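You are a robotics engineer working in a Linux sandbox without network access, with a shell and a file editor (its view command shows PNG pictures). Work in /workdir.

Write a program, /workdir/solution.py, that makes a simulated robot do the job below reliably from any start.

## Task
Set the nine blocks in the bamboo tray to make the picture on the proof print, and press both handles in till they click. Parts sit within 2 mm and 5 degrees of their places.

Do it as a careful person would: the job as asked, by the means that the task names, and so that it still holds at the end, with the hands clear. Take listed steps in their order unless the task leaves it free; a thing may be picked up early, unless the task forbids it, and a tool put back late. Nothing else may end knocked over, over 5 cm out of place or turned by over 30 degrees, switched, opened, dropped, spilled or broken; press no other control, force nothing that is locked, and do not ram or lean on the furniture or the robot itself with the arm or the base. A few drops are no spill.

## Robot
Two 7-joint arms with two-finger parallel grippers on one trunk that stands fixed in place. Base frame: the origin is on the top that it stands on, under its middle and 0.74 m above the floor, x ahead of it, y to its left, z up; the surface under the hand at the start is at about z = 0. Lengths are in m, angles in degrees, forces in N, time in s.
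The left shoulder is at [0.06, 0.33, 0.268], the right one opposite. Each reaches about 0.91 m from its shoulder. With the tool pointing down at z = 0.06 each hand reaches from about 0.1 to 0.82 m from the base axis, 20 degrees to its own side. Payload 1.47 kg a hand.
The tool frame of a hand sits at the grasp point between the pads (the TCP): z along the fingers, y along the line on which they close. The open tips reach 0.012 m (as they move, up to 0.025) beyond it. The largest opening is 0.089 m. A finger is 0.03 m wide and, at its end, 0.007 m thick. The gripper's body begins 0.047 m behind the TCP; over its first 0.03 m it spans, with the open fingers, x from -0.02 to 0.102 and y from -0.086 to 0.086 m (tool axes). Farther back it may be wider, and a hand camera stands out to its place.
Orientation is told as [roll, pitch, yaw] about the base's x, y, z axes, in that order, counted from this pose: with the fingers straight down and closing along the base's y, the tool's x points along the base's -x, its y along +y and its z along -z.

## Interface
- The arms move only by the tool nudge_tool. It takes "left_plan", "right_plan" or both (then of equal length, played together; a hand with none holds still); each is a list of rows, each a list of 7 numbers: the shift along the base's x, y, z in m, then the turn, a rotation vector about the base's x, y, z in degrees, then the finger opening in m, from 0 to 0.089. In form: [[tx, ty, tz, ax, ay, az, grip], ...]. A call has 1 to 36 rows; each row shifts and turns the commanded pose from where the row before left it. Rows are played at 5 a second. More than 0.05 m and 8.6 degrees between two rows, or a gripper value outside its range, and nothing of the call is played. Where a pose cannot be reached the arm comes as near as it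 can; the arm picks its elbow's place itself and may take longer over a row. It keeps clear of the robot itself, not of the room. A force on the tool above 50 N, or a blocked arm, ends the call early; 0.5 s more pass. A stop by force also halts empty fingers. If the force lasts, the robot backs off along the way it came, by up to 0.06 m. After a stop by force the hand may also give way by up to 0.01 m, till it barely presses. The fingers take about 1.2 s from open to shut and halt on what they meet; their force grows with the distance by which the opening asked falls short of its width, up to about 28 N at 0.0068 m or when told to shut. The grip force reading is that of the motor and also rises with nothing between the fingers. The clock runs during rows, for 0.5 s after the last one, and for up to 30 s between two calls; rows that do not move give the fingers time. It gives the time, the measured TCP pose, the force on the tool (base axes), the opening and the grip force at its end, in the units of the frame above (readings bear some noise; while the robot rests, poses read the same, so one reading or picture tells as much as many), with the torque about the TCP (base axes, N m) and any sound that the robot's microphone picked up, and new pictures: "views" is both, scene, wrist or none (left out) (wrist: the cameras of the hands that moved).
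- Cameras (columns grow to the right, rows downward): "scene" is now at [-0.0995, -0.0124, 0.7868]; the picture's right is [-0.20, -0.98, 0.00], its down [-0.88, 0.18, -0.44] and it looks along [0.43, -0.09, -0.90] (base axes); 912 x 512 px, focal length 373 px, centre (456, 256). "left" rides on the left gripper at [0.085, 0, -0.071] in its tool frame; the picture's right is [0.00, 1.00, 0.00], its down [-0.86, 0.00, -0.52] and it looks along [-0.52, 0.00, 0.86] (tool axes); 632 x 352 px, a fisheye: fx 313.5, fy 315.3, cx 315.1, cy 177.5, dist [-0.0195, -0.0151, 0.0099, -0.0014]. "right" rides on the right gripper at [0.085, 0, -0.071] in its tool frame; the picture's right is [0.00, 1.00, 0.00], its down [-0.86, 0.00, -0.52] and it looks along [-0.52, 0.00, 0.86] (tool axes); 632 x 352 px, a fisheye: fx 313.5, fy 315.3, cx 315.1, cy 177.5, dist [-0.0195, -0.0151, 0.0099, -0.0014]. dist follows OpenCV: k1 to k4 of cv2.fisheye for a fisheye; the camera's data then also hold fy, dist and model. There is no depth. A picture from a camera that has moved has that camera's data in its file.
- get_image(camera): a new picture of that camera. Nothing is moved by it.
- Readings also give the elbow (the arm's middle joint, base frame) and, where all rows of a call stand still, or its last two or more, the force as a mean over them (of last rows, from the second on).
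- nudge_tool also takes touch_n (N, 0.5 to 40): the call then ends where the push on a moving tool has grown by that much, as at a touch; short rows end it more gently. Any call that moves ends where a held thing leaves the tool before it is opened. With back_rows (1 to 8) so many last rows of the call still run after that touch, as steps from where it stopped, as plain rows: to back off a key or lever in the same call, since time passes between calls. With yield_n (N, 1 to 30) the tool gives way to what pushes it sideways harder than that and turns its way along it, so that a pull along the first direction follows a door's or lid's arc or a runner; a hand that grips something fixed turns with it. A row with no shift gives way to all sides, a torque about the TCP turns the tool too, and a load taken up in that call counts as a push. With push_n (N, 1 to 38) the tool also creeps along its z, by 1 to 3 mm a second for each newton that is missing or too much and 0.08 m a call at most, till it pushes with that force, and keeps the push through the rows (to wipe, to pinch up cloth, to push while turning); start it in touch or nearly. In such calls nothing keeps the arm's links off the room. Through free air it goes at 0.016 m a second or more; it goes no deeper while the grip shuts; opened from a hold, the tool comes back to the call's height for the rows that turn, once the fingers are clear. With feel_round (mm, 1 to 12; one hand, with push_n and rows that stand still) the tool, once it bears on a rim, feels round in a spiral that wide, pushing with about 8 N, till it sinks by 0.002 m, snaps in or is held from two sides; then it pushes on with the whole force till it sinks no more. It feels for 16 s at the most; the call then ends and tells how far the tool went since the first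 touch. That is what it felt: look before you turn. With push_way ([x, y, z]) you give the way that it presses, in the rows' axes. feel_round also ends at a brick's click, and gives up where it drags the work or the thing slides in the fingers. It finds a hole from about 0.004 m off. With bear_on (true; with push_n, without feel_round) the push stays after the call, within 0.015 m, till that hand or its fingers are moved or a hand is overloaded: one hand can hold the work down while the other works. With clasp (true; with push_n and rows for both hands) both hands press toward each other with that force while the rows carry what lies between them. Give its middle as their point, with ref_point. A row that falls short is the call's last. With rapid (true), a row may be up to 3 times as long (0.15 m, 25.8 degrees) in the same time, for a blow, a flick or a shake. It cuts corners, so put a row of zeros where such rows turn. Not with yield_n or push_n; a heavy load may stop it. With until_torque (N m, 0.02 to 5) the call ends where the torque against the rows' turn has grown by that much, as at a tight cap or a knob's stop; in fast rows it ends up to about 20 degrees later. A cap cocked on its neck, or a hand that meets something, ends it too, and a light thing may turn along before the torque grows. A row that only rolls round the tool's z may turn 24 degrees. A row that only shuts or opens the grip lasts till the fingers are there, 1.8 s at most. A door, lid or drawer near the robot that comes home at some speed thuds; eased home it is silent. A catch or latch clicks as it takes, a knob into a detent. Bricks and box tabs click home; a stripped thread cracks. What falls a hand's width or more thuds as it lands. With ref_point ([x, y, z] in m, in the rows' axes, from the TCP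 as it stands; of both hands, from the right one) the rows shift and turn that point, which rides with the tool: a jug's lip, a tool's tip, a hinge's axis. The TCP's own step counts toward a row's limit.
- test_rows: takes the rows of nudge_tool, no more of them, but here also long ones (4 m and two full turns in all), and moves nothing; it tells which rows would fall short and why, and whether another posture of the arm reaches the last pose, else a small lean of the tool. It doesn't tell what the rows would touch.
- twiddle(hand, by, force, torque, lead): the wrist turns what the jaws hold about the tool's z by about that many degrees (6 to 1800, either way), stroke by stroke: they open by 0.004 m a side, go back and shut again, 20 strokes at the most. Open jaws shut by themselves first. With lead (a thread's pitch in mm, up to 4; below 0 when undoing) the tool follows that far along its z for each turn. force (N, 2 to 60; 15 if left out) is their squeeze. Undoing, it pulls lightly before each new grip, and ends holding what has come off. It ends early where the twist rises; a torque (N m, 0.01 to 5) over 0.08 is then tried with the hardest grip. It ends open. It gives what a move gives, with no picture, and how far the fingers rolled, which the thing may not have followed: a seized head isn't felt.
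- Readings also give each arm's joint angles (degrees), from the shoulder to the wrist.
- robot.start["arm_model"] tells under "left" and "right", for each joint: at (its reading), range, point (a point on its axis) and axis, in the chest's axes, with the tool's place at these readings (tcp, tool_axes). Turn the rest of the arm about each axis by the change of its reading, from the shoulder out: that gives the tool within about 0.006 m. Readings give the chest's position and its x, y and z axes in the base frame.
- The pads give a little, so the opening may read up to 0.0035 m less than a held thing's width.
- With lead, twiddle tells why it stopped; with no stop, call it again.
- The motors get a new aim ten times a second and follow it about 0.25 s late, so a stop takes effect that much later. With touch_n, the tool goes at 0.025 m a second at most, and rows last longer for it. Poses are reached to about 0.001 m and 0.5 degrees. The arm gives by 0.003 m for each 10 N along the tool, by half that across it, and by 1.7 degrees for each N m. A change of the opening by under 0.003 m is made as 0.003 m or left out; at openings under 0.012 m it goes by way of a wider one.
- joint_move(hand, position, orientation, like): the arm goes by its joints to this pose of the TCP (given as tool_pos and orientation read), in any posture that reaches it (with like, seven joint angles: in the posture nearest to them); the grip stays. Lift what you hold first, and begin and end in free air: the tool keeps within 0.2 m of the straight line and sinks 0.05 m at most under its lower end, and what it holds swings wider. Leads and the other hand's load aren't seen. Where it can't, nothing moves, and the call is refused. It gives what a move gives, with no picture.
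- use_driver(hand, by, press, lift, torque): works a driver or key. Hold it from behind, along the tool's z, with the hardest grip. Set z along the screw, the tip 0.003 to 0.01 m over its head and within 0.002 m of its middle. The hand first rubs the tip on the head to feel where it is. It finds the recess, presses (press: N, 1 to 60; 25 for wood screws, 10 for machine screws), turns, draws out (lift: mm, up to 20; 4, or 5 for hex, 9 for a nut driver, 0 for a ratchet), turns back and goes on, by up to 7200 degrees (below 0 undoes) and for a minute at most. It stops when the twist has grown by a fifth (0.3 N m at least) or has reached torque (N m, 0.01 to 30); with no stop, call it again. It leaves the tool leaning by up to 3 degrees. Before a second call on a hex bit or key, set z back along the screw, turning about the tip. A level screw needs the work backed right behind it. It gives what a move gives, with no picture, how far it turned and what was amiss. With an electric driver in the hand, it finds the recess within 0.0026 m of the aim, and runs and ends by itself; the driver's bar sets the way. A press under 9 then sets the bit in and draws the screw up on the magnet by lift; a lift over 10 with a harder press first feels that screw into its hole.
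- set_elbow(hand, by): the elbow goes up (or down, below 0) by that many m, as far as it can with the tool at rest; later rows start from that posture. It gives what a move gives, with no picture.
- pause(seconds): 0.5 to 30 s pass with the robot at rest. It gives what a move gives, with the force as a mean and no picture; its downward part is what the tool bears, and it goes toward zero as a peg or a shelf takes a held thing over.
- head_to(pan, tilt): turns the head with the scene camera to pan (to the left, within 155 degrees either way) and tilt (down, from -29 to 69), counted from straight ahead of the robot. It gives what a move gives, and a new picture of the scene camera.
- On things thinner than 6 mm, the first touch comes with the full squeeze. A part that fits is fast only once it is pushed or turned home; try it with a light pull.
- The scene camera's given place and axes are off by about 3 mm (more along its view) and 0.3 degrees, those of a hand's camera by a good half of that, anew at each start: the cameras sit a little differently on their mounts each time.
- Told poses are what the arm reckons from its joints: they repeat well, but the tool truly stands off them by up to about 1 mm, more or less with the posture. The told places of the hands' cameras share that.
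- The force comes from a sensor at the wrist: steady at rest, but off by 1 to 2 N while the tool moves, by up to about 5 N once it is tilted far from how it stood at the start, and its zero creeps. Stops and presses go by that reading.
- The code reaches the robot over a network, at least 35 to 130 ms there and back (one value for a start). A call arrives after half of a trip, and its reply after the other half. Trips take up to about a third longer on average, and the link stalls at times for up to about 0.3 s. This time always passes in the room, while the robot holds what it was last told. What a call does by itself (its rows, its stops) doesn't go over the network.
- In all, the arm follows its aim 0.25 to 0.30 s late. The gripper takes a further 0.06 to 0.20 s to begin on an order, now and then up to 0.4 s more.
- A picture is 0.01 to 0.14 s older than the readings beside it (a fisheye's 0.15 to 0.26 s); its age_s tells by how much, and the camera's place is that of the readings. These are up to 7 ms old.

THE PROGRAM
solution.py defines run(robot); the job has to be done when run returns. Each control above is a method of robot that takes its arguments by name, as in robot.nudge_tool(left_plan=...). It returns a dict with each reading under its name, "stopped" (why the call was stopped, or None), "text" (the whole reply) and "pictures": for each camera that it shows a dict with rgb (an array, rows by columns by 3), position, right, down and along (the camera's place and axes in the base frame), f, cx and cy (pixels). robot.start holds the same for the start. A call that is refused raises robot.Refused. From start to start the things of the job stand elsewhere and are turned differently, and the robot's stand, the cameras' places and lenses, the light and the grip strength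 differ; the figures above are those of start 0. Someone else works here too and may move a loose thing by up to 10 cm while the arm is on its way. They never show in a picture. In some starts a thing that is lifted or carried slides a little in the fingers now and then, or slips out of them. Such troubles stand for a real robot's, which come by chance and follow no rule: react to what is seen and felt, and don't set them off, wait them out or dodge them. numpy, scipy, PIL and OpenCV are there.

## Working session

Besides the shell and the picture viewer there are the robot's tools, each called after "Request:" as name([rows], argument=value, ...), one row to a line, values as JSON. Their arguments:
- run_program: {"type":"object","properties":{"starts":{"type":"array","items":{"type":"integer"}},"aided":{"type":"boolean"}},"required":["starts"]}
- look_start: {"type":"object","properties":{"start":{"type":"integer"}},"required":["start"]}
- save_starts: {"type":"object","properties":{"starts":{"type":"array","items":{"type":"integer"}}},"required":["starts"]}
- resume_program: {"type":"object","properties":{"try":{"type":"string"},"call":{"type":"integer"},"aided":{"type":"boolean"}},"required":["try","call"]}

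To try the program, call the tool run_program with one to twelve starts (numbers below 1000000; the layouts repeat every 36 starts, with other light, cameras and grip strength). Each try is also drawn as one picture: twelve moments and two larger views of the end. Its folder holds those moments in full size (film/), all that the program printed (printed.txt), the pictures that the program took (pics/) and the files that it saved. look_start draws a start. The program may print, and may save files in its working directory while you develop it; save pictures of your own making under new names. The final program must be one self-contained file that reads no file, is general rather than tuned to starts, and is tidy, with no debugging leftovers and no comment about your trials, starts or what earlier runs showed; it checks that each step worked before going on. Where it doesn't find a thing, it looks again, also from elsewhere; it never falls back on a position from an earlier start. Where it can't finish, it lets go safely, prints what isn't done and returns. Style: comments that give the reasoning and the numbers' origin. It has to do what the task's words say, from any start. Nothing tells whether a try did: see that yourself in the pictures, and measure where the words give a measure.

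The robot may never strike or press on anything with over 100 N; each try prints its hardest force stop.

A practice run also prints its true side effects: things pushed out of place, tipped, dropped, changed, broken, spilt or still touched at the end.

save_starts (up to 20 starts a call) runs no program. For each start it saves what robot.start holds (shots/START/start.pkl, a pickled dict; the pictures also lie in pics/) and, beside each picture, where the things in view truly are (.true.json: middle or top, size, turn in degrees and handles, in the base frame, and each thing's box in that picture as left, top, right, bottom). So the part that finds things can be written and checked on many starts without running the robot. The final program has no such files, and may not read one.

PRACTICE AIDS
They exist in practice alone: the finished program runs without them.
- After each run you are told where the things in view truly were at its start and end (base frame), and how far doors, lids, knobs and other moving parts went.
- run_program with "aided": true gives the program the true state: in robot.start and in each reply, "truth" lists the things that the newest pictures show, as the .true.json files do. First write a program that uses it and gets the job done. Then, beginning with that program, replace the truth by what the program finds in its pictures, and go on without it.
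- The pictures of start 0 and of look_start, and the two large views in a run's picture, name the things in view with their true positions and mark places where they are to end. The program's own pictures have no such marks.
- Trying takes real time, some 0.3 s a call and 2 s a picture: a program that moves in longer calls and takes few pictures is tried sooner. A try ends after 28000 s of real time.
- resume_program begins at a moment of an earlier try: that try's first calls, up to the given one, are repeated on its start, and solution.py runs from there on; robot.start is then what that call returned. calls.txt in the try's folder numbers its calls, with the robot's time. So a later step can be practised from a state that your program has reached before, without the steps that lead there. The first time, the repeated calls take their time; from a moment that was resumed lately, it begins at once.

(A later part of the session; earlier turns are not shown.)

Request:
run_program(starts=[149,150,151,152,153,154,155,156,157,158,159,182])

```text
start 149: the program ran to its end; ended at 971 s after 622 calls; force stops 0; side effects: none; picture: runs/042_start149/film.png
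truly, at the start (base frame, m): bamboo tray middle [0.315, -0.2, 0.019], turned -90.0 degrees; blue picture block middle [0.187, -0.389, 0.017], turned -148.0 degrees; white picture block middle [0.325, 0.042, 0.017], turned 77.0 degrees; yellow picture block middle [0.452, -0.023, 0.013], turned -12.0 degrees; green picture block middle [0.378, -0.599, 0.006], turned 89.0 degrees; red picture block middle [0.419, 0.049, 0.017], turned -73.0 degrees; orange picture block middle [0.223, 0.069, 0.017], turned 158.0 degrees; teal picture block middle [0.459, -0.346, 0.012], turned -10.0 degrees; purple picture block middle [0.112, -0.049, 0.006], turned -26.0 degrees; pink picture block middle [0.287, 0.16, 0.014], turned -68.0 degrees; tray handle middle [0.405, -0.496, 0.018], turned -6.0 degrees; tray handle middle [0.263, -0.599, 0.007], turned -31.0 degrees; proof print middle [0.61, -0.256, 0.133], turned -96.0 degrees; picture work board middle [0.31, -0.2, 0.011], turned -90.0 degrees
truly, at the end (base frame, m): bamboo tray middle [0.315, -0.2, 0.019], turned -90.0 degrees; blue picture block middle [0.375, -0.139, 0.029], turned -90.0 degrees; white picture block middle [0.375, -0.2, 0.029], turned -90.0 degrees; yellow picture block middle [0.375, -0.26, 0.029], turned -90.0 degrees; green picture block middle [0.315, -0.139, 0.029], turned -90.0 degrees; red picture block middle [0.315, -0.2, 0.029], turned -90.0 degrees; orange picture block middle [0.315, -0.26, 0.029], turned -90.0 degrees; teal picture block middle [0.255, -0.14, 0.029], turned -90.0 degrees; purple picture block middle [0.255, -0.2, 0.029], turned -91.0 degrees; pink picture block middle [0.255, -0.26, 0.029], turned -90.0 degrees; tray handle middle [0.315, -0.308, 0.041], turned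 -90.0 degrees; tray handle middle [0.315, -0.092, 0.041], turned -90.0 degrees; white printed t-shirt middle [0.236, 0.466, 0.024], its own corners (two of the hem, then the upper outer ends) [[0.229, 0.495, 0.001], [0.217, 0.473, 0.001], [0.259, 0.416, 0.001], [0.156, 0.482, 0.007]], the middle of its top edge [0.297, 0.466, 0.01], 23% lying open; picture work board middle [0.31, -0.2, 0.011], turned -90.0 degrees
Done: the nine blocks make the picture, and both handles have clicked home.

start 150: the program ran to its end; ended at 1006 s after 631 calls; force stops 0; side effects: none; picture: runs/042_start150/film.png
truly, at the start (base frame, m): bamboo tray middle [0.315, -0.2, 0.019], turned -90.0 degrees; blue picture block middle [0.186, -0.407, 0.017], turned -177.0 degrees; white picture block middle [0.202, 0.105, 0.017], turned 0.0 degrees; yellow picture block middle [0.554, 0.065, 0.006], turned 112.0 degrees; green picture block middle [0.109, -0.582, 0.006], turned 144.0 degrees; red picture block middle [0.461, -0.022, 0.006], turned -179.0 degrees; orange picture block middle [0.349, 0.076, 0.017], turned -50.0 degrees; teal picture block middle [0.407, -0.523, 0.017], turned -72.0 degrees; purple picture block middle [0.28, 0.096, 0.017], turned -88.0 degrees; pink picture block middle [0.271, 0.171, 0.012], turned -5.0 degrees; tray handle middle [0.21, -0.491, 0.018], turned -26.0 degrees; tray handle middle [0.332, -0.594, 0.014], turned -136.0 degrees; picture work board middle [0.31, -0.2, 0.011], turned -90.0 degrees; proof print middle [0.606, -0.163, 0.133], turned -93.0 degrees
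truly, at the end (base frame, m): bamboo tray middle [0.315, -0.2, 0.019], turned -90.0 degrees; blue picture block middle [0.374, -0.14, 0.029], turned -90.0 degrees; white picture block middle [0.376, -0.199, 0.029], turned -90.0 degrees; yellow picture block middle [0.375, -0.259, 0.029], turned -90.0 degrees; green picture block middle [0.315, -0.14, 0.029], turned -90.0 degrees; red picture block middle [0.315, -0.2, 0.029], turned -90.0 degrees; orange picture block middle [0.315, -0.26, 0.029], turned -90.0 degrees; teal picture block middle [0.255, -0.139, 0.029], turned -90.0 degrees; purple picture block middle [0.255, -0.2, 0.029], turned -90.0 degrees; pink picture block middle [0.255, -0.26, 0.029], turned -90.0 degrees; tray handle middle [0.315, -0.308, 0.041], turned 90.0 degrees; tray handle middle [0.315, -0.092, 0.041], turned -90.0 degrees; white printed t-shirt middle [0.236, 0.466, 0.024], its own corners (two of the hem, then the upper outer ends) [[0.229, 0.495, 0.001], [0.217, 0.473, 0.001], [0.259, 0.416, 0.001], [0.156, 0.482, 0.007]], the middle of its top edge [0.297, 0.466, 0.01], 23% lying open; picture work board middle [0.31, -0.2, 0.011], turned -90.0 degrees
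Done: the nine blocks make the picture, and both handles have clicked home.

start 151: the program ran to its end; ended at 1956 s after 1021 calls; force stops 0; side effects: none; picture: runs/042_start151/film.png
truly, at the start (base frame, m): bamboo tray middle [0.326, -0.027, 0.019], turned -90.0 degrees; blue picture block middle [0.332, -0.391, 0.013], turned 171.0 degrees; white picture block middle [0.255, 0.321, 0.017], turned -48.0 degrees; yellow picture block middle [0.43, 0.199, 0.017], turned -119.0 degrees; green picture block middle [0.188, -0.294, 0.015], turned 15.0 degrees; red picture block middle [0.353, 0.313, 0.017], turned 145.0 degrees; orange picture block middle [0.216, 0.232, 0.017], turned 76.0 degrees; teal picture block middle [0.434, -0.195, 0.017], turned -162.0 degrees; purple picture block middle [0.088, 0.147, 0.006], turned -13.0 degrees; pink picture block middle [0.334, 0.198, 0.017], turned 144.0 degrees; tray handle middle [0.147, -0.162, 0.007], turned 4.0 degrees; tray handle middle [0.403, -0.299, 0.018], turned -177.0 degrees; proof print middle [0.59, 0.017, 0.133], turned -87.0 degrees; picture work board middle [0.321, -0.027, 0.011], turned -90.0 degrees; white printed t-shirt middle [0.236, 0.666, 0.024], its own corners (two of the hem, then the upper outer ends) [[0.229, 0.695, 0.001], [0.217, 0.673, 0.001], [0.259, 0.616, 0.001], [0.155, 0.682, 0.007]], the middle of its top edge [0.297, 0.666, 0.01], 23% lying open
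truly, at the end (base frame, m): bamboo tray middle [0.326, -0.027, 0.019], turned -90.0 degrees; blue picture block middle [0.386, 0.033, 0.029], turned -90.0 degrees; white picture block middle [0.386, -0.027, 0.029], turned -90.0 degrees; yellow picture block middle [0.494, 0.06, 0.022], turned -177.0 degrees; green picture block middle [0.326, 0.034, 0.029], turned -91.0 degrees; red picture block middle [0.326, -0.027, 0.029], turned -91.0 degrees; orange picture block middle [0.325, -0.087, 0.029], turned -90.0 degrees; teal picture block middle [0.266, 0.033, 0.029], turned -90.0 degrees; purple picture block middle [0.266, -0.027, 0.029], turned -90.0 degrees; pink picture block middle [0.266, -0.086, 0.029], turned -90.0 degrees; tray handle middle [0.147, -0.162, 0.007], turned 4.0 degrees; tray handle middle [0.403, -0.299, 0.018], turned -177.0 degrees
Not done: three rounds of tries were not enough.
Not in place: block in row 1, column 3; handle 1; handle 2

start 152: the program ran to its end; ended at 998 s after 618 calls; force stops 0; side effects: none; picture: runs/042_start152/film.png
truly, at the start (base frame, m): bamboo tray middle [0.315, -0.15, 0.019], turned -90.0 degrees; blue picture block middle [0.387, -0.35, 0.017], turned -162.0 degrees; white picture block middle [0.518, 0.121, 0.006], turned 51.0 degrees; yellow picture block middle [0.39, 0.092, 0.017], turned -108.0 degrees; green picture block middle [0.183, -0.398, 0.017], turned -141.0 degrees; red picture block middle [0.168, 0.048, 0.013], turned 73.0 degrees; orange picture block middle [0.264, 0.14, 0.017], turned 29.0 degrees; teal picture block middle [0.257, -0.528, 0.012], turned 157.0 degrees; purple picture block middle [0.463, -0.03, 0.006], turned 171.0 degrees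; pink picture block middle [0.09, -0.225, 0.006], turned -162.0 degrees; tray handle middle [0.458, -0.306, 0.014], turned -13.0 degrees; tray handle middle [0.388, -0.467, 0.018], turned -33.0 degrees; proof print middle [0.62, -0.165, 0.133], turned -88.0 degrees; picture work board middle [0.31, -0.15, 0.011], turned -90.0 degrees
truly, at the end (base frame, m): bamboo tray middle [0.315, -0.15, 0.019], turned -90.0 degrees; blue picture block middle [0.375, -0.09, 0.029], turned -89.0 degrees; white picture block middle [0.376, -0.15, 0.029], turned -90.0 degrees; yellow picture block middle [0.376, -0.211, 0.029], turned -90.0 degrees; green picture block middle [0.316, -0.09, 0.029], turned -90.0 degrees; red picture block middle [0.315, -0.15, 0.029], turned -90.0 degrees; orange picture block middle [0.315, -0.21, 0.029], turned -90.0 degrees; teal picture block middle [0.255, -0.09, 0.029], turned -89.0 degrees; purple picture block middle [0.255, -0.15, 0.029], turned -90.0 degrees; pink picture block middle [0.255, -0.21, 0.029], turned -90.0 degrees; tray handle middle [0.315, -0.258, 0.041], turned 90.0 degrees; tray handle middle [0.315, -0.042, 0.041], turned -90.0 degrees; picture work board middle [0.31, -0.15, 0.011], turned -90.0 degrees
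Done: the nine blocks make the picture, and both handles have clicked home.

start 153: the program ran to its end; ended at 1294 s after 732 calls; force stops 0; side effects: none; picture: runs/042_start153/film.png
truly, at the start (base frame, m): bamboo tray middle [0.309, -0.076, 0.018], turned -2.0 degrees; blue picture block middle [0.132, -0.12, 0.016], turned -34.0 degrees; white picture block middle [0.191, 0.285, 0.017], turned 80.0 degrees; yellow picture block middle [0.409, 0.088, 0.012], turned -106.0 degrees; green picture block middle [0.117, -0.231, 0.012], turned 103.0 degrees; red picture block middle [0.23, 0.131, 0.017], turned 104.0 degrees; orange picture block middle [0.46, 0.237, 0.006], turned -152.0 degrees; teal picture block middle [0.404, -0.257, 0.012], turned -7.0 degrees; purple picture block middle [0.023, 0.112, 0.006], turned -46.0 degrees; pink picture block middle [0.269, 0.293, 0.017], turned 109.0 degrees; tray handle middle [0.172, -0.363, 0.018], turned 171.0 degrees; tray handle middle [0.351, -0.387, 0.018], turned -152.0 degrees; proof print middle [0.559, -0.078, 0.133], turned -91.0 degrees; picture work board middle [0.26, -0.048, 0.011], turned -90.0 degrees; white printed t-shirt middle [0.186, 0.616, 0.024], its own corners (two of the hem, then the upper outer ends) [[0.179, 0.645, 0.001], [0.167, 0.623, 0.001], [0.209, 0.566, 0.001], [0.105, 0.632, 0.007]], the middle of its top edge [0.247, 0.616, 0.01], 23% lying open
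truly, at the end (base frame, m): bamboo tray middle [0.309, -0.075, 0.018], turned -1.0 degrees; blue picture block middle [0.251, -0.014, 0.029], turned -2.0 degrees; white picture block middle [0.311, -0.016, 0.028], turned -2.0 degrees; yellow picture block middle [0.371, -0.017, 0.027], turned -1.0 degrees; green picture block middle [0.249, -0.074, 0.029], turned -1.0 degrees; red picture block middle [0.309, -0.075, 0.028], turned -3.0 degrees; orange picture block middle [0.369, -0.077, 0.027], turned -2.0 degrees; teal picture block middle [0.248, -0.133, 0.029], turned -2.0 degrees; purple picture block middle [0.308, -0.135, 0.028], turned -1.0 degrees; pink picture block middle [0.368, -0.137, 0.027], turned -2.0 degrees; tray handle middle [0.417, -0.078, 0.039], turned -1.0 degrees; tray handle middle [0.201, -0.073, 0.041], turned 179.0 degrees
Done: the nine blocks make the picture, and both handles have clicked home.

start 154: the program ran to its end; ended at 1242 s after 757 calls; force stops 0; side effects: none; picture: runs/042_start154/film.png
truly, at the start (base frame, m): bamboo tray middle [0.346, -0.037, 0.019], turned -90.0 degrees; blue picture block middle [0.447, -0.223, 0.017], turned 175.0 degrees; white picture block middle [0.339, 0.26, 0.017], turned 111.0 degrees; yellow picture block middle [0.416, 0.184, 0.017], turned 104.0 degrees; green picture block middle [0.259, -0.318, 0.017], turned -96.0 degrees; red picture block middle [0.446, 0.306, 0.017], turned 18.0 degrees; orange picture block middle [0.051, 0.162, 0.006], turned -77.0 degrees; teal picture block middle [0.194, -0.186, 0.012], turned 68.0 degrees; purple picture block middle [0.152, 0.211, 0.006], turned 142.0 degrees; pink picture block middle [0.341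, 0.168, 0.017], turned -172.0 degrees; tray handle middle [0.204, -0.311, 0.013], turned -180.0 degrees; tray handle middle [0.308, -0.437, 0.007], turned -42.0 degrees; picture work board middle [0.341, -0.037, 0.011], turned -90.0 degrees; proof print middle [0.594, 0.022, 0.133], turned -95.0 degrees; white printed t-shirt middle [0.236, 0.666, 0.024], its own corners (two of the hem, then the upper outer ends) [[0.229, 0.695, 0.001], [0.217, 0.673, 0.001], [0.259, 0.616, 0.001], [0.155, 0.682, 0.007]], the middle of its top edge [0.297, 0.666, 0.01], 23% lying open
truly, at the end (base frame, m): bamboo tray middle [0.347, -0.037, 0.019], turned -90.0 degrees; blue picture block middle [0.407, 0.023, 0.029], turned -90.0 degrees; white picture block middle [0.407, -0.037, 0.029], turned -90.0 degrees; yellow picture block middle [0.407, -0.097, 0.029], turned -89.0 degrees; green picture block middle [0.347, 0.023, 0.029], turned -90.0 degrees; red picture block middle [0.347, -0.037, 0.029], turned -89.0 degrees; orange picture block middle [0.347, -0.097, 0.029], turned -90.0 degrees; teal picture block middle [0.287, 0.023, 0.029], turned -90.0 degrees; purple picture block middle [0.286, -0.037, 0.029], turned -90.0 degrees; pink picture block middle [0.287, -0.097, 0.029], turned -90.0 degrees; tray handle middle [0.347, -0.145, 0.041], turned 90.0 degrees; tray handle middle [0.346, 0.071, 0.041], turned -90.0 degrees
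Done: the nine blocks make the picture, and both handles have clicked home.

start 155: the program ran to its end; ended at 948 s after 585 calls; force stops 0; side effects: none; picture: runs/042_start155/film.png
truly, at the start (base frame, m): bamboo tray middle [0.302, -0.001, 0.019], turned 93.0 degrees; white picture block middle [0.1, 0.176, 0.006], turned 97.0 degrees; yellow picture block middle [0.39, 0.185, 0.017], turned -87.0 degrees; green picture block middle [0.416, -0.295, 0.017], turned -126.0 degrees; red picture block middle [0.456, 0.214, 0.012], turned -176.0 degrees; orange picture block middle [0.425, 0.286, 0.017], turned -83.0 degrees; teal picture block middle [0.333, -0.183, 0.017], turned 137.0 degrees; purple picture block middle [0.351, 0.356, 0.015], turned 2.0 degrees; pink picture block middle [0.219, 0.267, 0.017], turned -1.0 degrees; tray handle middle [0.472, -0.201, 0.007], turned -1.0 degrees; tray handle middle [0.222, -0.359, 0.016], turned -90.0 degrees; proof print middle [0.614, -0.021, 0.133], turned -93.0 degrees; picture work board middle [0.31, 0.0, 0.011], turned -90.0 degrees; white printed t-shirt middle [0.236, 0.665, 0.024], its own corners (two of the hem, then the upper outer ends) [[0.229, 0.695, 0.001], [0.217, 0.673, 0.001], [0.26, 0.616, 0.001], [0.156, 0.681, 0.007]], the middle of its top edge [0.297, 0.666, 0.01], 23% lying open
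truly, at the end (base frame, m): bamboo tray middle [0.302, -0.001, 0.019], turned 93.0 degrees; blue picture block middle [0.359, 0.062, 0.029], turned -87.0 degrees; white picture block middle [0.362, 0.002, 0.029], turned -87.0 degrees; yellow picture block middle [0.365, -0.058, 0.029], turned -88.0 degrees; green picture block middle [0.299, 0.059, 0.029], turned -87.0 degrees; red picture block middle [0.303, -0.001, 0.029], turned -87.0 degrees; orange picture block middle [0.305, -0.061, 0.029], turned -87.0 degrees; teal picture block middle [0.239, 0.055, 0.029], turned -87.0 degrees; purple picture block middle [0.242, -0.004, 0.029], turned -87.0 degrees; pink picture block middle [0.245, -0.064, 0.029], turned -87.0 degrees; tray handle middle [0.296, 0.107, 0.041], turned -87.0 degrees; tray handle middle [0.308, -0.109, 0.041], turned -87.0 degrees
Done: the nine blocks make the picture, and both handles have clicked home.

start 156: the program ran to its end; ended at 1029 s after 642 calls; force stops 0; side effects: none; picture: runs/042_start156/film.png
truly, at the start (base frame, m): bamboo tray middle [0.315, -0.1, 0.019], turned -90.0 degrees; blue picture block middle [0.356, -0.285, 0.017], turned 147.0 degrees; white picture block middle [0.475, 0.122, 0.006], turned 160.0 degrees; yellow picture block middle [0.379, 0.279, 0.012], turned -143.0 degrees; green picture block middle [0.19, -0.345, 0.017], turned 26.0 degrees; red picture block middle [0.283, 0.156, 0.017], turned 178.0 degrees; orange picture block middle [0.107, 0.077, 0.006], turned 16.0 degrees; teal picture block middle [0.146, -0.2, 0.006], turned -45.0 degrees; purple picture block middle [0.213, 0.102, 0.017], turned 133.0 degrees; pink picture block middle [0.372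, 0.12, 0.017], turned -164.0 degrees; tray handle middle [0.447, -0.296, 0.015], turned -27.0 degrees; tray handle middle [0.243, -0.47, 0.014], turned -63.0 degrees; picture work board middle [0.31, -0.1, 0.011], turned -90.0 degrees; proof print middle [0.608, -0.135, 0.133], turned -91.0 degrees
truly, at the end (base frame, m): bamboo tray middle [0.315, -0.1, 0.019], turned -90.0 degrees; blue picture block middle [0.375, -0.04, 0.029], turned -90.0 degrees; white picture block middle [0.375, -0.1, 0.029], turned -90.0 degrees; yellow picture block middle [0.375, -0.161, 0.029], turned -90.0 degrees; green picture block middle [0.316, -0.04, 0.029], turned -90.0 degrees; red picture block middle [0.315, -0.1, 0.029], turned -90.0 degrees; orange picture block middle [0.315, -0.16, 0.029], turned -90.0 degrees; teal picture block middle [0.255, -0.04, 0.029], turned -90.0 degrees; purple picture block middle [0.255, -0.1, 0.029], turned -90.0 degrees; pink picture block middle [0.255, -0.161, 0.029], turned -90.0 degrees; tray handle middle [0.315, -0.208, 0.041], turned -90.0 degrees; tray handle middle [0.315, 0.008, 0.041], turned -90.0 degrees; white printed t-shirt middle [0.236, 0.565, 0.024], its own corners (two of the hem, then the upper outer ends) [[0.229, 0.595, 0.001], [0.217, 0.573, 0.001], [0.26, 0.516, 0.001], [0.156, 0.581, 0.007]], the middle of its top edge [0.297, 0.566, 0.01], 23% lying open
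Done: the nine blocks make the picture, and both handles have clicked home.

start 157: the program ran to its end; ended at 1139 s after 815 calls; force stops 0; side effects: none; picture: runs/042_start157/film.png
truly, at the start (base frame, m): bamboo tray middle [0.315, 0.1, 0.019], turned -90.0 degrees; blue picture block middle [0.371, -0.062, 0.017], turned 173.0 degrees; white picture block middle [0.174, 0.393, 0.014], turned 10.0 degrees; yellow picture block middle [0.359, 0.464, 0.013], turned -72.0 degrees; green picture block middle [0.13, -0.133, 0.006], turned -177.0 degrees; red picture block middle [0.481, 0.41, 0.006], turned -124.0 degrees; orange picture block middle [0.113, 0.02, 0.006], turned -152.0 degrees; teal picture block middle [0.24, -0.104, 0.017], turned 82.0 degrees; purple picture block middle [0.457, 0.278, 0.012], turned -162.0 degrees; pink picture block middle [0.214, 0.323, 0.017], turned -4.0 degrees; tray handle middle [0.423, -0.178, 0.018], turned -3.0 degrees; tray handle middle [0.326, -0.251, 0.028], turned -77.0 degrees; picture work board middle [0.31, 0.1, 0.011], turned -90.0 degrees; proof print middle [0.612, 0.083, 0.133], turned -90.0 degrees; white printed t-shirt middle [0.236, 0.766, 0.024], its own corners (two of the hem, then the upper outer ends) [[0.228, 0.795, 0.001], [0.217, 0.773, 0.001], [0.259, 0.716, 0.001], [0.155, 0.782, 0.007]], the middle of its top edge [0.297, 0.766, 0.01], 23% lying open
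truly, at the end (base frame, m): bamboo tray middle [0.315, 0.098, 0.019], turned -90.0 degrees; blue picture block middle [0.374, 0.158, 0.029], turned -89.0 degrees; white picture block middle [0.375, 0.098, 0.029], turned -89.0 degrees; yellow picture block middle [0.375, 0.039, 0.029], turned -90.0 degrees; green picture block middle [0.315, 0.159, 0.029], turned -90.0 degrees; red picture block middle [0.314, 0.099, 0.029], turned -90.0 degrees; orange picture block middle [0.315, 0.038, 0.029], turned -90.0 degrees; teal picture block middle [0.254, 0.158, 0.029], turned -89.0 degrees; purple picture block middle [0.255, 0.098, 0.029], turned -90.0 degrees; pink picture block middle [0.255, 0.038, 0.029], turned -89.0 degrees; tray handle middle [0.314, 0.206, 0.041], turned -90.0 degrees; tray handle middle [0.315, -0.01, 0.041], turned -90.0 degrees
Done: the nine blocks make the picture, and both handles have clicked home.

start 158: the program ran to its end; ended at 954 s after 612 calls; force stops 0; side effects: none; picture: runs/042_start158/film.png
truly, at the start (base frame, m): bamboo tray middle [0.315, 0.0, 0.019], turned -90.0 degrees; blue picture block middle [0.342, -0.198, 0.017], turned -180.0 degrees; white picture block middle [0.44, 0.338, 0.016], turned -133.0 degrees; yellow picture block middle [0.386, 0.243, 0.017], turned -108.0 degrees; green picture block middle [0.132, -0.219, 0.006], turned -34.0 degrees; red picture block middle [0.278, 0.332, 0.017], turned 177.0 degrees; orange picture block middle [0.529, 0.164, 0.006], turned 53.0 degrees; teal picture block middle [0.22, -0.36, 0.014], turned -84.0 degrees; purple picture block middle [0.342, 0.356, 0.015], turned 97.0 degrees; pink picture block middle [0.263, 0.258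, 0.017], turned -53.0 degrees; tray handle middle [0.139, -0.113, 0.013], turned -146.0 degrees; tray handle middle [0.39, -0.383, 0.013], turned -90.0 degrees; proof print middle [0.593, -0.049, 0.133], turned -80.0 degrees; picture work board middle [0.31, 0.0, 0.011], turned -90.0 degrees; white printed t-shirt middle [0.236, 0.666, 0.024], its own corners (two of the hem, then the upper outer ends) [[0.229, 0.695, 0.001], [0.217, 0.673, 0.001], [0.259, 0.616, 0.001], [0.155, 0.682, 0.007]], the middle of its top edge [0.297, 0.666, 0.01], 23% lying open
truly, at the end (base frame, m): bamboo tray middle [0.315, 0.0, 0.019], turned -90.0 degrees; blue picture block middle [0.375, 0.06, 0.029], turned -90.0 degrees; white picture block middle [0.375, 0.0, 0.029], turned -90.0 degrees; yellow picture block middle [0.375, -0.059, 0.029], turned -90.0 degrees; green picture block middle [0.315, 0.06, 0.029], turned -91.0 degrees; red picture block middle [0.314, 0.001, 0.029], turned -90.0 degrees; orange picture block middle [0.315, -0.059, 0.029], turned -90.0 degrees; teal picture block middle [0.255, 0.06, 0.029], turned -91.0 degrees; purple picture block middle [0.254, 0.0, 0.029], turned -90.0 degrees; pink picture block middle [0.255, -0.06, 0.029], turned -90.0 degrees; tray handle middle [0.315, -0.108, 0.041], turned -90.0 degrees; tray handle middle [0.315, 0.108, 0.041], turned -90.0 degrees
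Done: the nine blocks make the picture, and both handles have clicked home.

start 159: the program ran to its end; ended at 916 s after 597 calls; force stops 0; side effects: none; picture: runs/042_start159/film.png
truly, at the start (base frame, m): bamboo tray middle [0.277, -0.026, 0.019], turned -1.0 degrees; blue picture block middle [0.431, -0.261, 0.006], turned 55.0 degrees; white picture block middle [0.232, 0.279, 0.017], turned -99.0 degrees; yellow picture block middle [0.477, 0.214, 0.006], turned 166.0 degrees; green picture block middle [0.161, -0.239, 0.017], turned 139.0 degrees; red picture block middle [0.388, 0.274, 0.017], turned 147.0 degrees; orange picture block middle [0.187, 0.187, 0.017], turned 41.0 degrees; teal picture block middle [0.286, -0.203, 0.017], turned 97.0 degrees; purple picture block middle [0.313, 0.283, 0.017], turned 167.0 degrees; pink picture block middle [0.349, 0.152, 0.017], turned 148.0 degrees; tray handle middle [0.288, -0.323, 0.035], turned 9.0 degrees; tray handle middle [0.156, -0.17, 0.018], turned 179.0 degrees; proof print middle [0.602, 0.001, 0.133], turned -87.0 degrees; picture work board middle [0.281, -0.042, 0.011], turned -95.0 degrees; white printed t-shirt middle [0.236, 0.666, 0.024], its own corners (two of the hem, then the upper outer ends) [[0.229, 0.695, 0.001], [0.217, 0.673, 0.001], [0.259, 0.616, 0.001], [0.155, 0.682, 0.007]], the middle of its top edge [0.297, 0.666, 0.01], 23% lying open
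truly, at the end (base frame, m): bamboo tray middle [0.277, -0.026, 0.019], turned -1.0 degrees; blue picture block middle [0.219, 0.035, 0.029], turned -1.0 degrees; white picture block middle [0.279, 0.034, 0.029], turned -2.0 degrees; yellow picture block middle [0.339, 0.033, 0.029], turned -1.0 degrees; green picture block middle [0.217, -0.024, 0.029], turned -1.0 degrees; red picture block middle [0.277, -0.026, 0.029], turned -2.0 degrees; orange picture block middle [0.338, -0.027, 0.029], turned -1.0 degrees; teal picture block middle [0.217, -0.084, 0.029], turned -1.0 degrees; purple picture block middle [0.276, -0.086, 0.029], turned -1.0 degrees; pink picture block middle [0.337, -0.087, 0.029], turned -1.0 degrees; tray handle middle [0.169, -0.024, 0.041], turned -1.0 degrees; tray handle middle [0.385, -0.028, 0.041], turned 179.0 degrees
Done: the nine blocks make the picture, and both handles have clicked home.

start 182: the program ran to its end; ended at 1040 s after 648 calls; force stops 0; side effects: none; picture: runs/042_start182/film.png
truly, at the start (base frame, m): bamboo tray middle [0.321, -0.129, 0.019], turned -90.0 degrees; blue picture block middle [0.445, -0.404, 0.015], turned -133.0 degrees; white picture block middle [0.388, 0.128, 0.017], turned -90.0 degrees; yellow picture block middle [0.465, 0.16, 0.012], turned -101.0 degrees; green picture block middle [0.173, -0.275, 0.013], turned 23.0 degrees; red picture block middle [0.356, 0.214, 0.017], turned 11.0 degrees; orange picture block middle [0.233, 0.128, 0.017], turned 79.0 degrees; teal picture block middle [0.34, -0.498, 0.012], turned -75.0 degrees; purple picture block middle [0.323, 0.042, 0.017], turned -113.0 degrees; pink picture block middle [0.089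, 0.056, 0.006], turned 46.0 degrees; tray handle middle [0.494, -0.321, 0.007], turned 92.0 degrees; tray handle middle [0.216, -0.447, 0.018], turned -173.0 degrees; proof print middle [0.607, -0.062, 0.133], turned -97.0 degrees; picture work board middle [0.316, -0.129, 0.011], turned -90.0 degrees
truly, at the end (base frame, m): bamboo tray middle [0.321, -0.129, 0.019], turned -90.0 degrees; blue picture block middle [0.381, -0.07, 0.029], turned -90.0 degrees; white picture block middle [0.38, -0.129, 0.029], turned -90.0 degrees; yellow picture block middle [0.381, -0.189, 0.029], turned -91.0 degrees; green picture block middle [0.322, -0.068, 0.029], turned -90.0 degrees; red picture block middle [0.32, -0.129, 0.029], turned -90.0 degrees; orange picture block middle [0.321, -0.189, 0.029], turned -90.0 degrees; teal picture block middle [0.261, -0.068, 0.029], turned -90.0 degrees; purple picture block middle [0.261, -0.128, 0.029], turned -90.0 degrees; pink picture block middle [0.26, -0.189, 0.029], turned -90.0 degrees; tray handle middle [0.32, -0.237, 0.041], turned -90.0 degrees; tray handle middle [0.322, -0.021, 0.041], turned -90.0 degrees; white printed t-shirt middle [0.236, 0.566, 0.024], its own corners (two of the hem, then the upper outer ends) [[0.229, 0.595, 0.001], [0.217, 0.573, 0.001], [0.259, 0.516, 0.001], [0.155, 0.582, 0.007]], the middle of its top edge [0.297, 0.566, 0.01], 23% lying open
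Done: the nine blocks make the picture, and both handles have clicked home.
```

```bash
cd /workdir; md5sum solution.py; ls runs/042_start151/film; ls runs/042_start151/pics | grep png | wc -l; sed -n 1,345p src/p1_geometry.py
```

```text
55df436cc44164bc88c8ec9ceeb8e874  solution.py
00_0s.png
01_69s.png
02_122s.png
03_171s.png
04_276s.png
05_455s.png
06_696s.png
07_903s.png
08_1118s.png
09_1308s.png
10_1617s.png
11_1956s.png
220
"""Set nine picture blocks in the bamboo tray as on the proof print, and click both handles home.

1. A hand camera reads the print. Its nine tiles are all that the program knows of the blocks'
   looks, so they tell both the pocket of each block and which way round it goes.
2. The hands look over the table. Every picture, then and later, is used to check all things that
   it should show and to search for those that are missing, by fitting their edges.
3. Each block is taken, sighted over its pocket together with the tray, and let down by touch.
   Then all nine are looked at and felt for their height.
4. Each handle is set in its holes and pressed till it clicks. One that lies on its side is first
   passed to the other hand, which takes it from its top. The blocks are then checked once more.

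What has been moved, or has slipped out of the fingers, is searched for and taken anew. Lengths
are in m and angles in degrees. Poses are in the base frame unless something else is said.
"""
import collections
import contextlib
import copy
import functools
import itertools
import re

import cv2
import numpy as np
from scipy.sparse.csgraph import dijkstra
from scipy.spatial.distance import cdist
from scipy.spatial.transform import Rotation

# ------------------------------------------------------------------------------------------
# The parts, in m, as measured in rectified close-up pictures
# ------------------------------------------------------------------------------------------
BLOCK = np.array([.023, .023, .006])     # half sizes; a block's frame is at its middle, with the
#                                          picture on +z, its right along +x and its top along +y
FACE = .0228                             # half width of that picture
TRAY = np.array([.124, .098, .008])      # half sizes; the tray's frame is on its top face
POCKET, PITCH, POCKET_DEPTH = .0236, .060, .004          # half width: 0.6 mm of play a side
HOLE_X, HOLE_Y, HOLE_R = .108, .040, .00425
BOARD = np.array([.350, .125, .0055])    # half sizes; the board's frame is on top of the holder,
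HOLDER = np.array([.0445, .054, .005])   # a plate with four holes near the board's +x end
HOLDER_AT, HOLDER_HOLE_X = .290, .028
BOARD_TOP = 2 * BOARD[2]
HOLDER_TOP, TRAY_TOP = BOARD_TOP + 2 * HOLDER[2], BOARD_TOP + 2 * TRAY[2]
# The print is a square card that leans back; its frame is at the middle of its picture.
TILE, CARD, CARD_ABOVE, PRINT_HEIGHT, PRINT_SLOPE = .082, .150, .011, .124, 60
# A handle's frame is at its middle, y along the bar, z up when it stands.
BAR_AT, BAR = np.array([0, 0, .0155]), np.array([.007, .052, .0065])
POST_Z, POST = -.0025, np.array([.0068, .0068, .0115])
PEG_R, PEG_LENGTH, HANDLE_FOOT = .004, .008, -.022
LOOSE_DEPTH = .007                       # how far the pegs go in before the catch resists

X, Y, Z = np.eye(3)
DOWN = np.diag([-1., 1., -1.])           # the tool's axes at orientation [0, 0, 0]


# ------------------------------------------------------------------------------------------
# Poses (4 x 4 matrices) and solids
# ------------------------------------------------------------------------------------------
def pose(p=(0, 0, 0), R=np.eye(3)):
    T = np.eye(4)
    T[:3, :3], T[:3, 3] = R, p
    return T


def turn(axis, degrees):
    """A pose that only turns about an axis through the origin."""
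    return pose(R=Rotation.from_rotvec(np.radians(degrees) * np.asarray(axis, float)).as_matrix())


def flat(x, y, z, yaw):
    return pose((x, y, z)) @ turn(Z, yaw)


def levelled(T, z):
    return flat(*T[:2, 3], z, np.degrees(np.arctan2(T[1, 0], T[0, 0])))


def squared(R):
    """The nearest pose that is made of quarter turns."""
    return pose(R=max(Rotation.create_group('O').as_matrix(), key=lambda Q: (Q * R).sum()))


def inv(T):
    return pose(-T[:3, 3] @ T[:3, :3], T[:3, :3].T)


def apply(T, points):
    """Points (n, 3) under one pose, or under each of a stack of poses."""
    return np.asarray(points) @ np.swapaxes(T[..., :3, :3], -1, -2) + (
        T[:3, 3] if T.ndim == 2 else T[..., None, :3, 3])


def shifted(T, by):
    return pose(by) @ T


def varied(T, x):
    """T shifted by x[:3] and turned about its own origin by the rotation vector x[3:] (rad)."""
    return pose(T[:3, 3] + x[:3], Rotation.from_rotvec(x[3:]).as_matrix() @ T[:3, :3])


def difference(A, B):
    """The x for which varied(A, x) is B."""
    return np.r_[B[:3, 3] - A[:3, 3], Rotation.from_matrix(B[:3, :3] @ A[:3, :3].T).as_rotvec()]


def apart(A, B):
    """Distance (m) and angle (degrees) between two poses."""
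    d = difference(A, B)
    return np.linalg.norm(d[:3]), np.degrees(np.linalg.norm(d[3:]))


def tilt(axis):
    """Degrees between a unit vector and straight up."""
    return np.degrees(np.arccos(np.clip(axis[2], -1, 1)))


def unit(v):
    return v / np.maximum(np.linalg.norm(v, axis=-1, keepdims=True), 1e-12)


def lattice(*axes):
    return np.array(list(itertools.product(*axes)), float)


def ball_row(a, b, radius, n):
    return np.c_[np.linspace(a, b, n), np.full(n, radius)]


def dots(points):
    """Points as balls (x, y, z, radius) of no size."""
    return np.c_[points, np.zeros(len(points))]


def moved_balls(T, balls):
    centres = apply(T, balls[:, :3])
    return np.concatenate([centres, np.broadcast_to(balls[:, 3:], centres.shape[:-1] + (1,))], -1)


def bottom(balls):
    """The height of the lowest point, for each set (..., n, 4) of balls."""
    return (balls[..., 2] - balls[..., 3]).min(-1)


def moved_boxes(T, boxes):
    return [(T @ at, half) for at, half in boxes]


class Solids:
    """Boxes (pose, half sizes) and balls that stand in the way of a hand, or of a view."""

    def __init__(self, boxes=(), balls=()):
        self.boxes, self.balls = list(boxes), np.reshape(balls, (-1, 4))
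        poses = np.reshape([inv(T) for T, _ in self.boxes], (-1, 4, 4))
        self.into = poses[:, :3].transpose(2, 1, 0).reshape(4, 3 * len(poses))
        self.half = np.reshape([half for _, half in self.boxes], (-1, 3)).T

    def __add__(self, other):
        return Solids(self.boxes + other.boxes, np.vstack([self.balls, other.balls]))

    def local(self, points):
        """The points in the frame of each box, as (points, 3, boxes)."""
        return (points @ self.into[:3] + self.into[3]).reshape(len(points), *self.half.shape)

    def gap(self, balls):
        """The least distance to any solid, for each set (..., n, 4) of balls."""
        every = balls.reshape(-1, 4)
        d = np.abs(self.local(every[:, :3])) - self.half
        to_boxes = np.sqrt((np.maximum(d, 0) ** 2).sum(1)) + np.minimum(d.max(1), 0)
        to_balls = cdist(every[:, :3], self.balls[:, :3]) - self.balls[:, 3]
        least = np.minimum(to_boxes.min(1, initial=1), to_balls.min(1, initial=1))
        return (least - every[:, 3]).reshape(balls.shape[:-1]).min(-1)

    def headroom(self, points):
        """How far each set (..., n, 3) of points could sink before it meets a level box."""
        local = self.local(points.reshape(-1, 3))
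        over = (np.abs(local[:, :2]) < self.half[:2]).all(1)
        return np.where(over, local[:, 2] - self.half[2], 1).reshape(*points.shape[:-2], -1).min(-1)

    def hide(self, eye, points):
        """For each point: does the line from the eye to it pass through a solid?"""
        start = self.local(eye[None])
        way = self.local(points) - start + 1e-12
        a, b = (-self.half - start) / way, (self.half - start) / way
        enters, leaves = np.minimum(a, b).max(1), np.maximum(a, b).min(1)
        to = self.balls[:, :3] - eye
        along = unit(points - eye) @ to.T
        near = np.clip(along, 0, np.linalg.norm(points - eye, axis=1, keepdims=True))
        return (((enters < leaves) & (enters < 1) & (leaves > 0)).any(1)
                | ((to ** 2).sum(1) - 2 * near * along + near ** 2 < self.balls[:, 3] ** 2).any(1))


# ------------------------------------------------------------------------------------------
# The robot's shape and kinematics
# ------------------------------------------------------------------------------------------
# Link offsets: robot.start["arm_model"] wound back to all joints at zero, where the axes
# are z, y, z, y, z, y, z. The left arm counts its z joints the other way round.
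UPPER, FORE, WRIST = np.array([[.0525, 0, .293], [-.0775, 0, .3425], [-.076, 0, .2468]])
FLIP = np.diag([-1., -1., 1.])
# From the robot's description: the top that it stands on, the largest opening, and a hand's
# camera in the tool's frame.
TABLE_HEIGHT, OPEN = .74, .089
MOUNT = pose((.085, 0, -.071), np.array([[0, 1, 0], [-.8564, 0, -.5163], [-.5163, 0, .8564]]).T)

# Outlines as balls (x, y, z, radius), laid over side views of the robot. These are links 2 to 6
# of the right arm, each in its own frame; the left arm is its mirror image.
LINK_BALLS = [
    np.vstack([ball_row((0, .07, 0), (0, .07, .11), .049, 3),
               [[0, .03, 0, .05], [0, .02, .115, .05]]]),
    np.vstack([ball_row((0, 0, .16), (.015, 0, .225), .048, 2), [[.0525, .005, .293, .054]]]),
    np.vstack([ball_row((0, -.075, 0), (-.0775, -.075, .085), .049, 3),
               ball_row((-.0775, -.025, .085), (-.0775, 0, .145), .048, 2)]),
    np.vstack([ball_row((0, 0, -.15), (0, -.015, -.11), .043, 2),
               ball_row((0, -.05, -.07), (0, -.058, 0), .037, 3)]),
    np.vstack([ball_row((-.076, 0, .075), (-.076, 0, -.015), .043, 4),
               [[-.035, 0, .01, .045], [0, 0, 0, .038]]])]
BODY_BALLS = np.vstack([ball_row((0, -.032, -.068), (0, .032, -.068), .027, 4),
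                        ball_row((0, -.022, -.100), (0, .022, -.100), .035, 3),
                        ball_row((0, -.014, -.135), (0, .014, -.135), .040, 2),
                        ball_row((-.043, 0, -.092), (-.043, 0, -.110), .019, 2),
                        ball_row((.048, 0, -.113), (.072, 0, -.098), .012, 3),
                        [[.093, 0, -.081, .021]]])
# The mast between the arms: a foot, a bracket that juts forward and a pole that leans back.
MAST = Solids([(pose((-.016, 0, .096)), np.array([.094, .026, .014]))],
              np.vstack([ball_row((0, 0, 0), (0, 0, .035), .053, 3),
                         ball_row((0, 0, .1), (-.16, 0, .72), .024, 26),
                         ball_row((-.15, 0, .72), (-.12, 0, .85), .085, 3)]))


def tip_reach(width):
    """How far the finger tips stand beyond the TCP, as gauged on the table at each opening."""
    return float(np.interp(width, [0, .014, .030, .046, .058, .070, .089],
                           [.0250, .0252, .0250, .0235, .0215, .0188, .0123]))


def finger_boxes(width):
    """The fingers in the tool's frame: a thin end, and a thicker part 8 mm farther back."""
    tip = tip_reach(width)
    return [box for s in (-1, 1) for box in (
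        (pose((0, s * (width / 2 + .0035), tip - .020)), np.array([.015, .0035, .020])),
        (pose((0, s * (width / 2 + .0060), tip - .026)), np.array([.015, .0060, .018])))]


def finger_balls(width):
    """Points on the fingers' edges, and balls on their linkages, in the tool's frame."""
    tip, inner = tip_reach(width), width / 2
    across, behind = np.linspace(-.015, .015, 7), np.array([.009, .02, .035])
    points = np.vstack([lattice(across[1:-1], (inner, inner + .007), [tip]),
                        lattice(across[::6], (inner, inner + .007), [tip - .002]),
                        lattice(across[::2], (inner, inner + .012), tip - behind)])
    knuckle = (0, np.interp(width, [.014, .059, .089], [.046, .064, .074]),
               np.interp(width, [.014, .059, .089], [-.046, -.056, -.067]))
    one = np.vstack([dots(points), ball_row((0, inner + .009, tip - .05), knuckle, .014, 3)])
    return np.vstack([one, one * [1, -1, 1, 1]])


def axis_turns(axis, angles):
    """A stack of rotation matrices about the y (1) or z (2) axis."""
    i, j = (2, 0) if axis == 1 else (0, 1)
    R = np.zeros((len(angles), 3, 3))
    R[:, axis, axis] = 1
    R[:, i, i] = R[:, j, j] = np.cos(angles)
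    R[:, j, i] = np.sin(angles)
    R[:, i, j] = -R[:, j, i]
    return R


def stacked(p, R):
    T = np.tile(np.eye(4), (len(R), 1, 1))
    T[:, :3, :3], T[:, :3, 3] = R, p
    return T


class Kinematics:
    """One arm. Joint angles are in degrees, as the robot reads them."""

    def __init__(self, side, start):
        model = start['arm_model'][side]
        self.shoulder = np.add(start['chest position'], model['point'][0])
        self.signs = np.where(np.arange(7) % 2 == 0, np.sign(model['axis'][0][2]), 1.)
        self.low, self.high = np.array(model['range']).T
        self.link_balls = [balls * [1, self.signs[0], 1, 1] for balls in LINK_BALLS]

    def links(self, q):
        """Poses of links 2 to 6 and of the tool, for postures (n, 7)."""
        a = np.radians(np.atleast_2d(q) * self.signs).T
        R = list(itertools.accumulate((axis_turns(2 - j % 2, a[j]) for j in range(7)), np.matmul))
        elbow = self.shoulder + R[2] @ UPPER
        wrist = elbow + R[3] @ FORE
        return [stacked(p, r) for p, r in (
            (self.shoulder, R[1]), (self.shoulder, R[2]), (elbow, R[3]), (wrist, R[4]),
            (wrist, R[5]), (wrist + R[5] @ WRIST, R[6] @ FLIP))]

    def solve(self, T, step=3.):
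        """All postures (n, 7) that reach T, for the last joint in steps. That joint fixes the
        wrist point, its distance the elbow angle, and the right angle between the fifth and
        the sixth axis the elbow's swivel (two ways); the shoulder can follow in two ways."""
        a7 = np.radians(np.arange(self.low[6] + 1, self.high[6], step))
        R6 = T[:3, :3] @ FLIP @ axis_turns(2, -a7)
        reach = T[:3, 3] - R6 @ WRIST - self.shoulder
        upper, fore = np.linalg.norm(UPPER), np.linalg.norm(FORE)
        bend = ((reach ** 2).sum(1) - upper ** 2 - fore ** 2) / (2 * upper * fore)
        a4 = (np.arccos(np.clip(bend, -1, 1)) + np.arctan2(UPPER[0], UPPER[2])
              - np.arctan2(FORE[0], FORE[2]))
        R4 = axis_turns(1, a4)
        local = UPPER + R4 @ FORE
        lean = np.arctan2(local[:, 0], local[:, 2])[:, None]
        n, sixth = unit(reach), R6[:, :, 1]
        c = (n * sixth).sum(1)
        e = unit(sixth - c[:, None] * n)
        k = -c / np.sqrt(1 - c ** 2 + 1e-12) / np.tan(a4 - lean[:, 0])
        possible = (np.abs(bend) < 1) & (np.abs(k) < 1)
        found, aside = [], np.sqrt(np.clip(1 - k ** 2, 0, 1))[:, None] * np.cross(n, e)
        for swivel in (-1, 1):
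            m = k[:, None] * e + swivel * aside
            R3 = np.stack([np.sin(lean) * n + np.cos(lean) * m, np.cross(n, m),
                           np.cos(lean) * n - np.sin(lean) * m], -1)
            R = np.swapaxes(R3 @ R4, 1, 2) @ R6
            a5, a6 = np.arctan2(-R[:, 0, 1], R[:, 1, 1]), np.arctan2(-R[:, 2, 0], R[:, 2, 2])
            for s in (-1, 1):
                a = np.c_[np.arctan2(s * R3[:, 1, 2], s * R3[:, 0, 2]),
                          s * np.arccos(np.clip(R3[:, 2, 2], -1, 1)),
                          np.arctan2(s * R3[:, 2, 1], -s * R3[:, 2, 0]), a4, a5, a6, a7]
                found.append(np.degrees(a[possible]) * self.signs)
        q = np.vstack(found)
        return q[self.slack(q) > 0]

    def slack(self, q):
        """Degrees to the nearest joint limit."""
        return np.minimum(q - self.low, self.high - q).min(-1)

    def arm_balls(self, q):
        """The moving links as balls (postures, balls, 4), and the tool's poses."""
        *links, tool = self.links(q)
        return np.concatenate([moved_balls(*pair) for pair in zip(links, self.link_balls)], 1), tool

    def column_balls(self):
        """The column under the shoulder, all as wide as its flange, and the plugs at its back."""
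        foot = self.shoulder * [1, 1, 0]
        return np.vstack([ball_row(foot, foot + .17 * Z, .064, 7),
                          ball_row(foot + .2 * Z, self.shoulder, .049, 3),
                          ball_row(foot + [-.05, 0, .02], foot + [-.08, 0, .02], .032, 2)])
```

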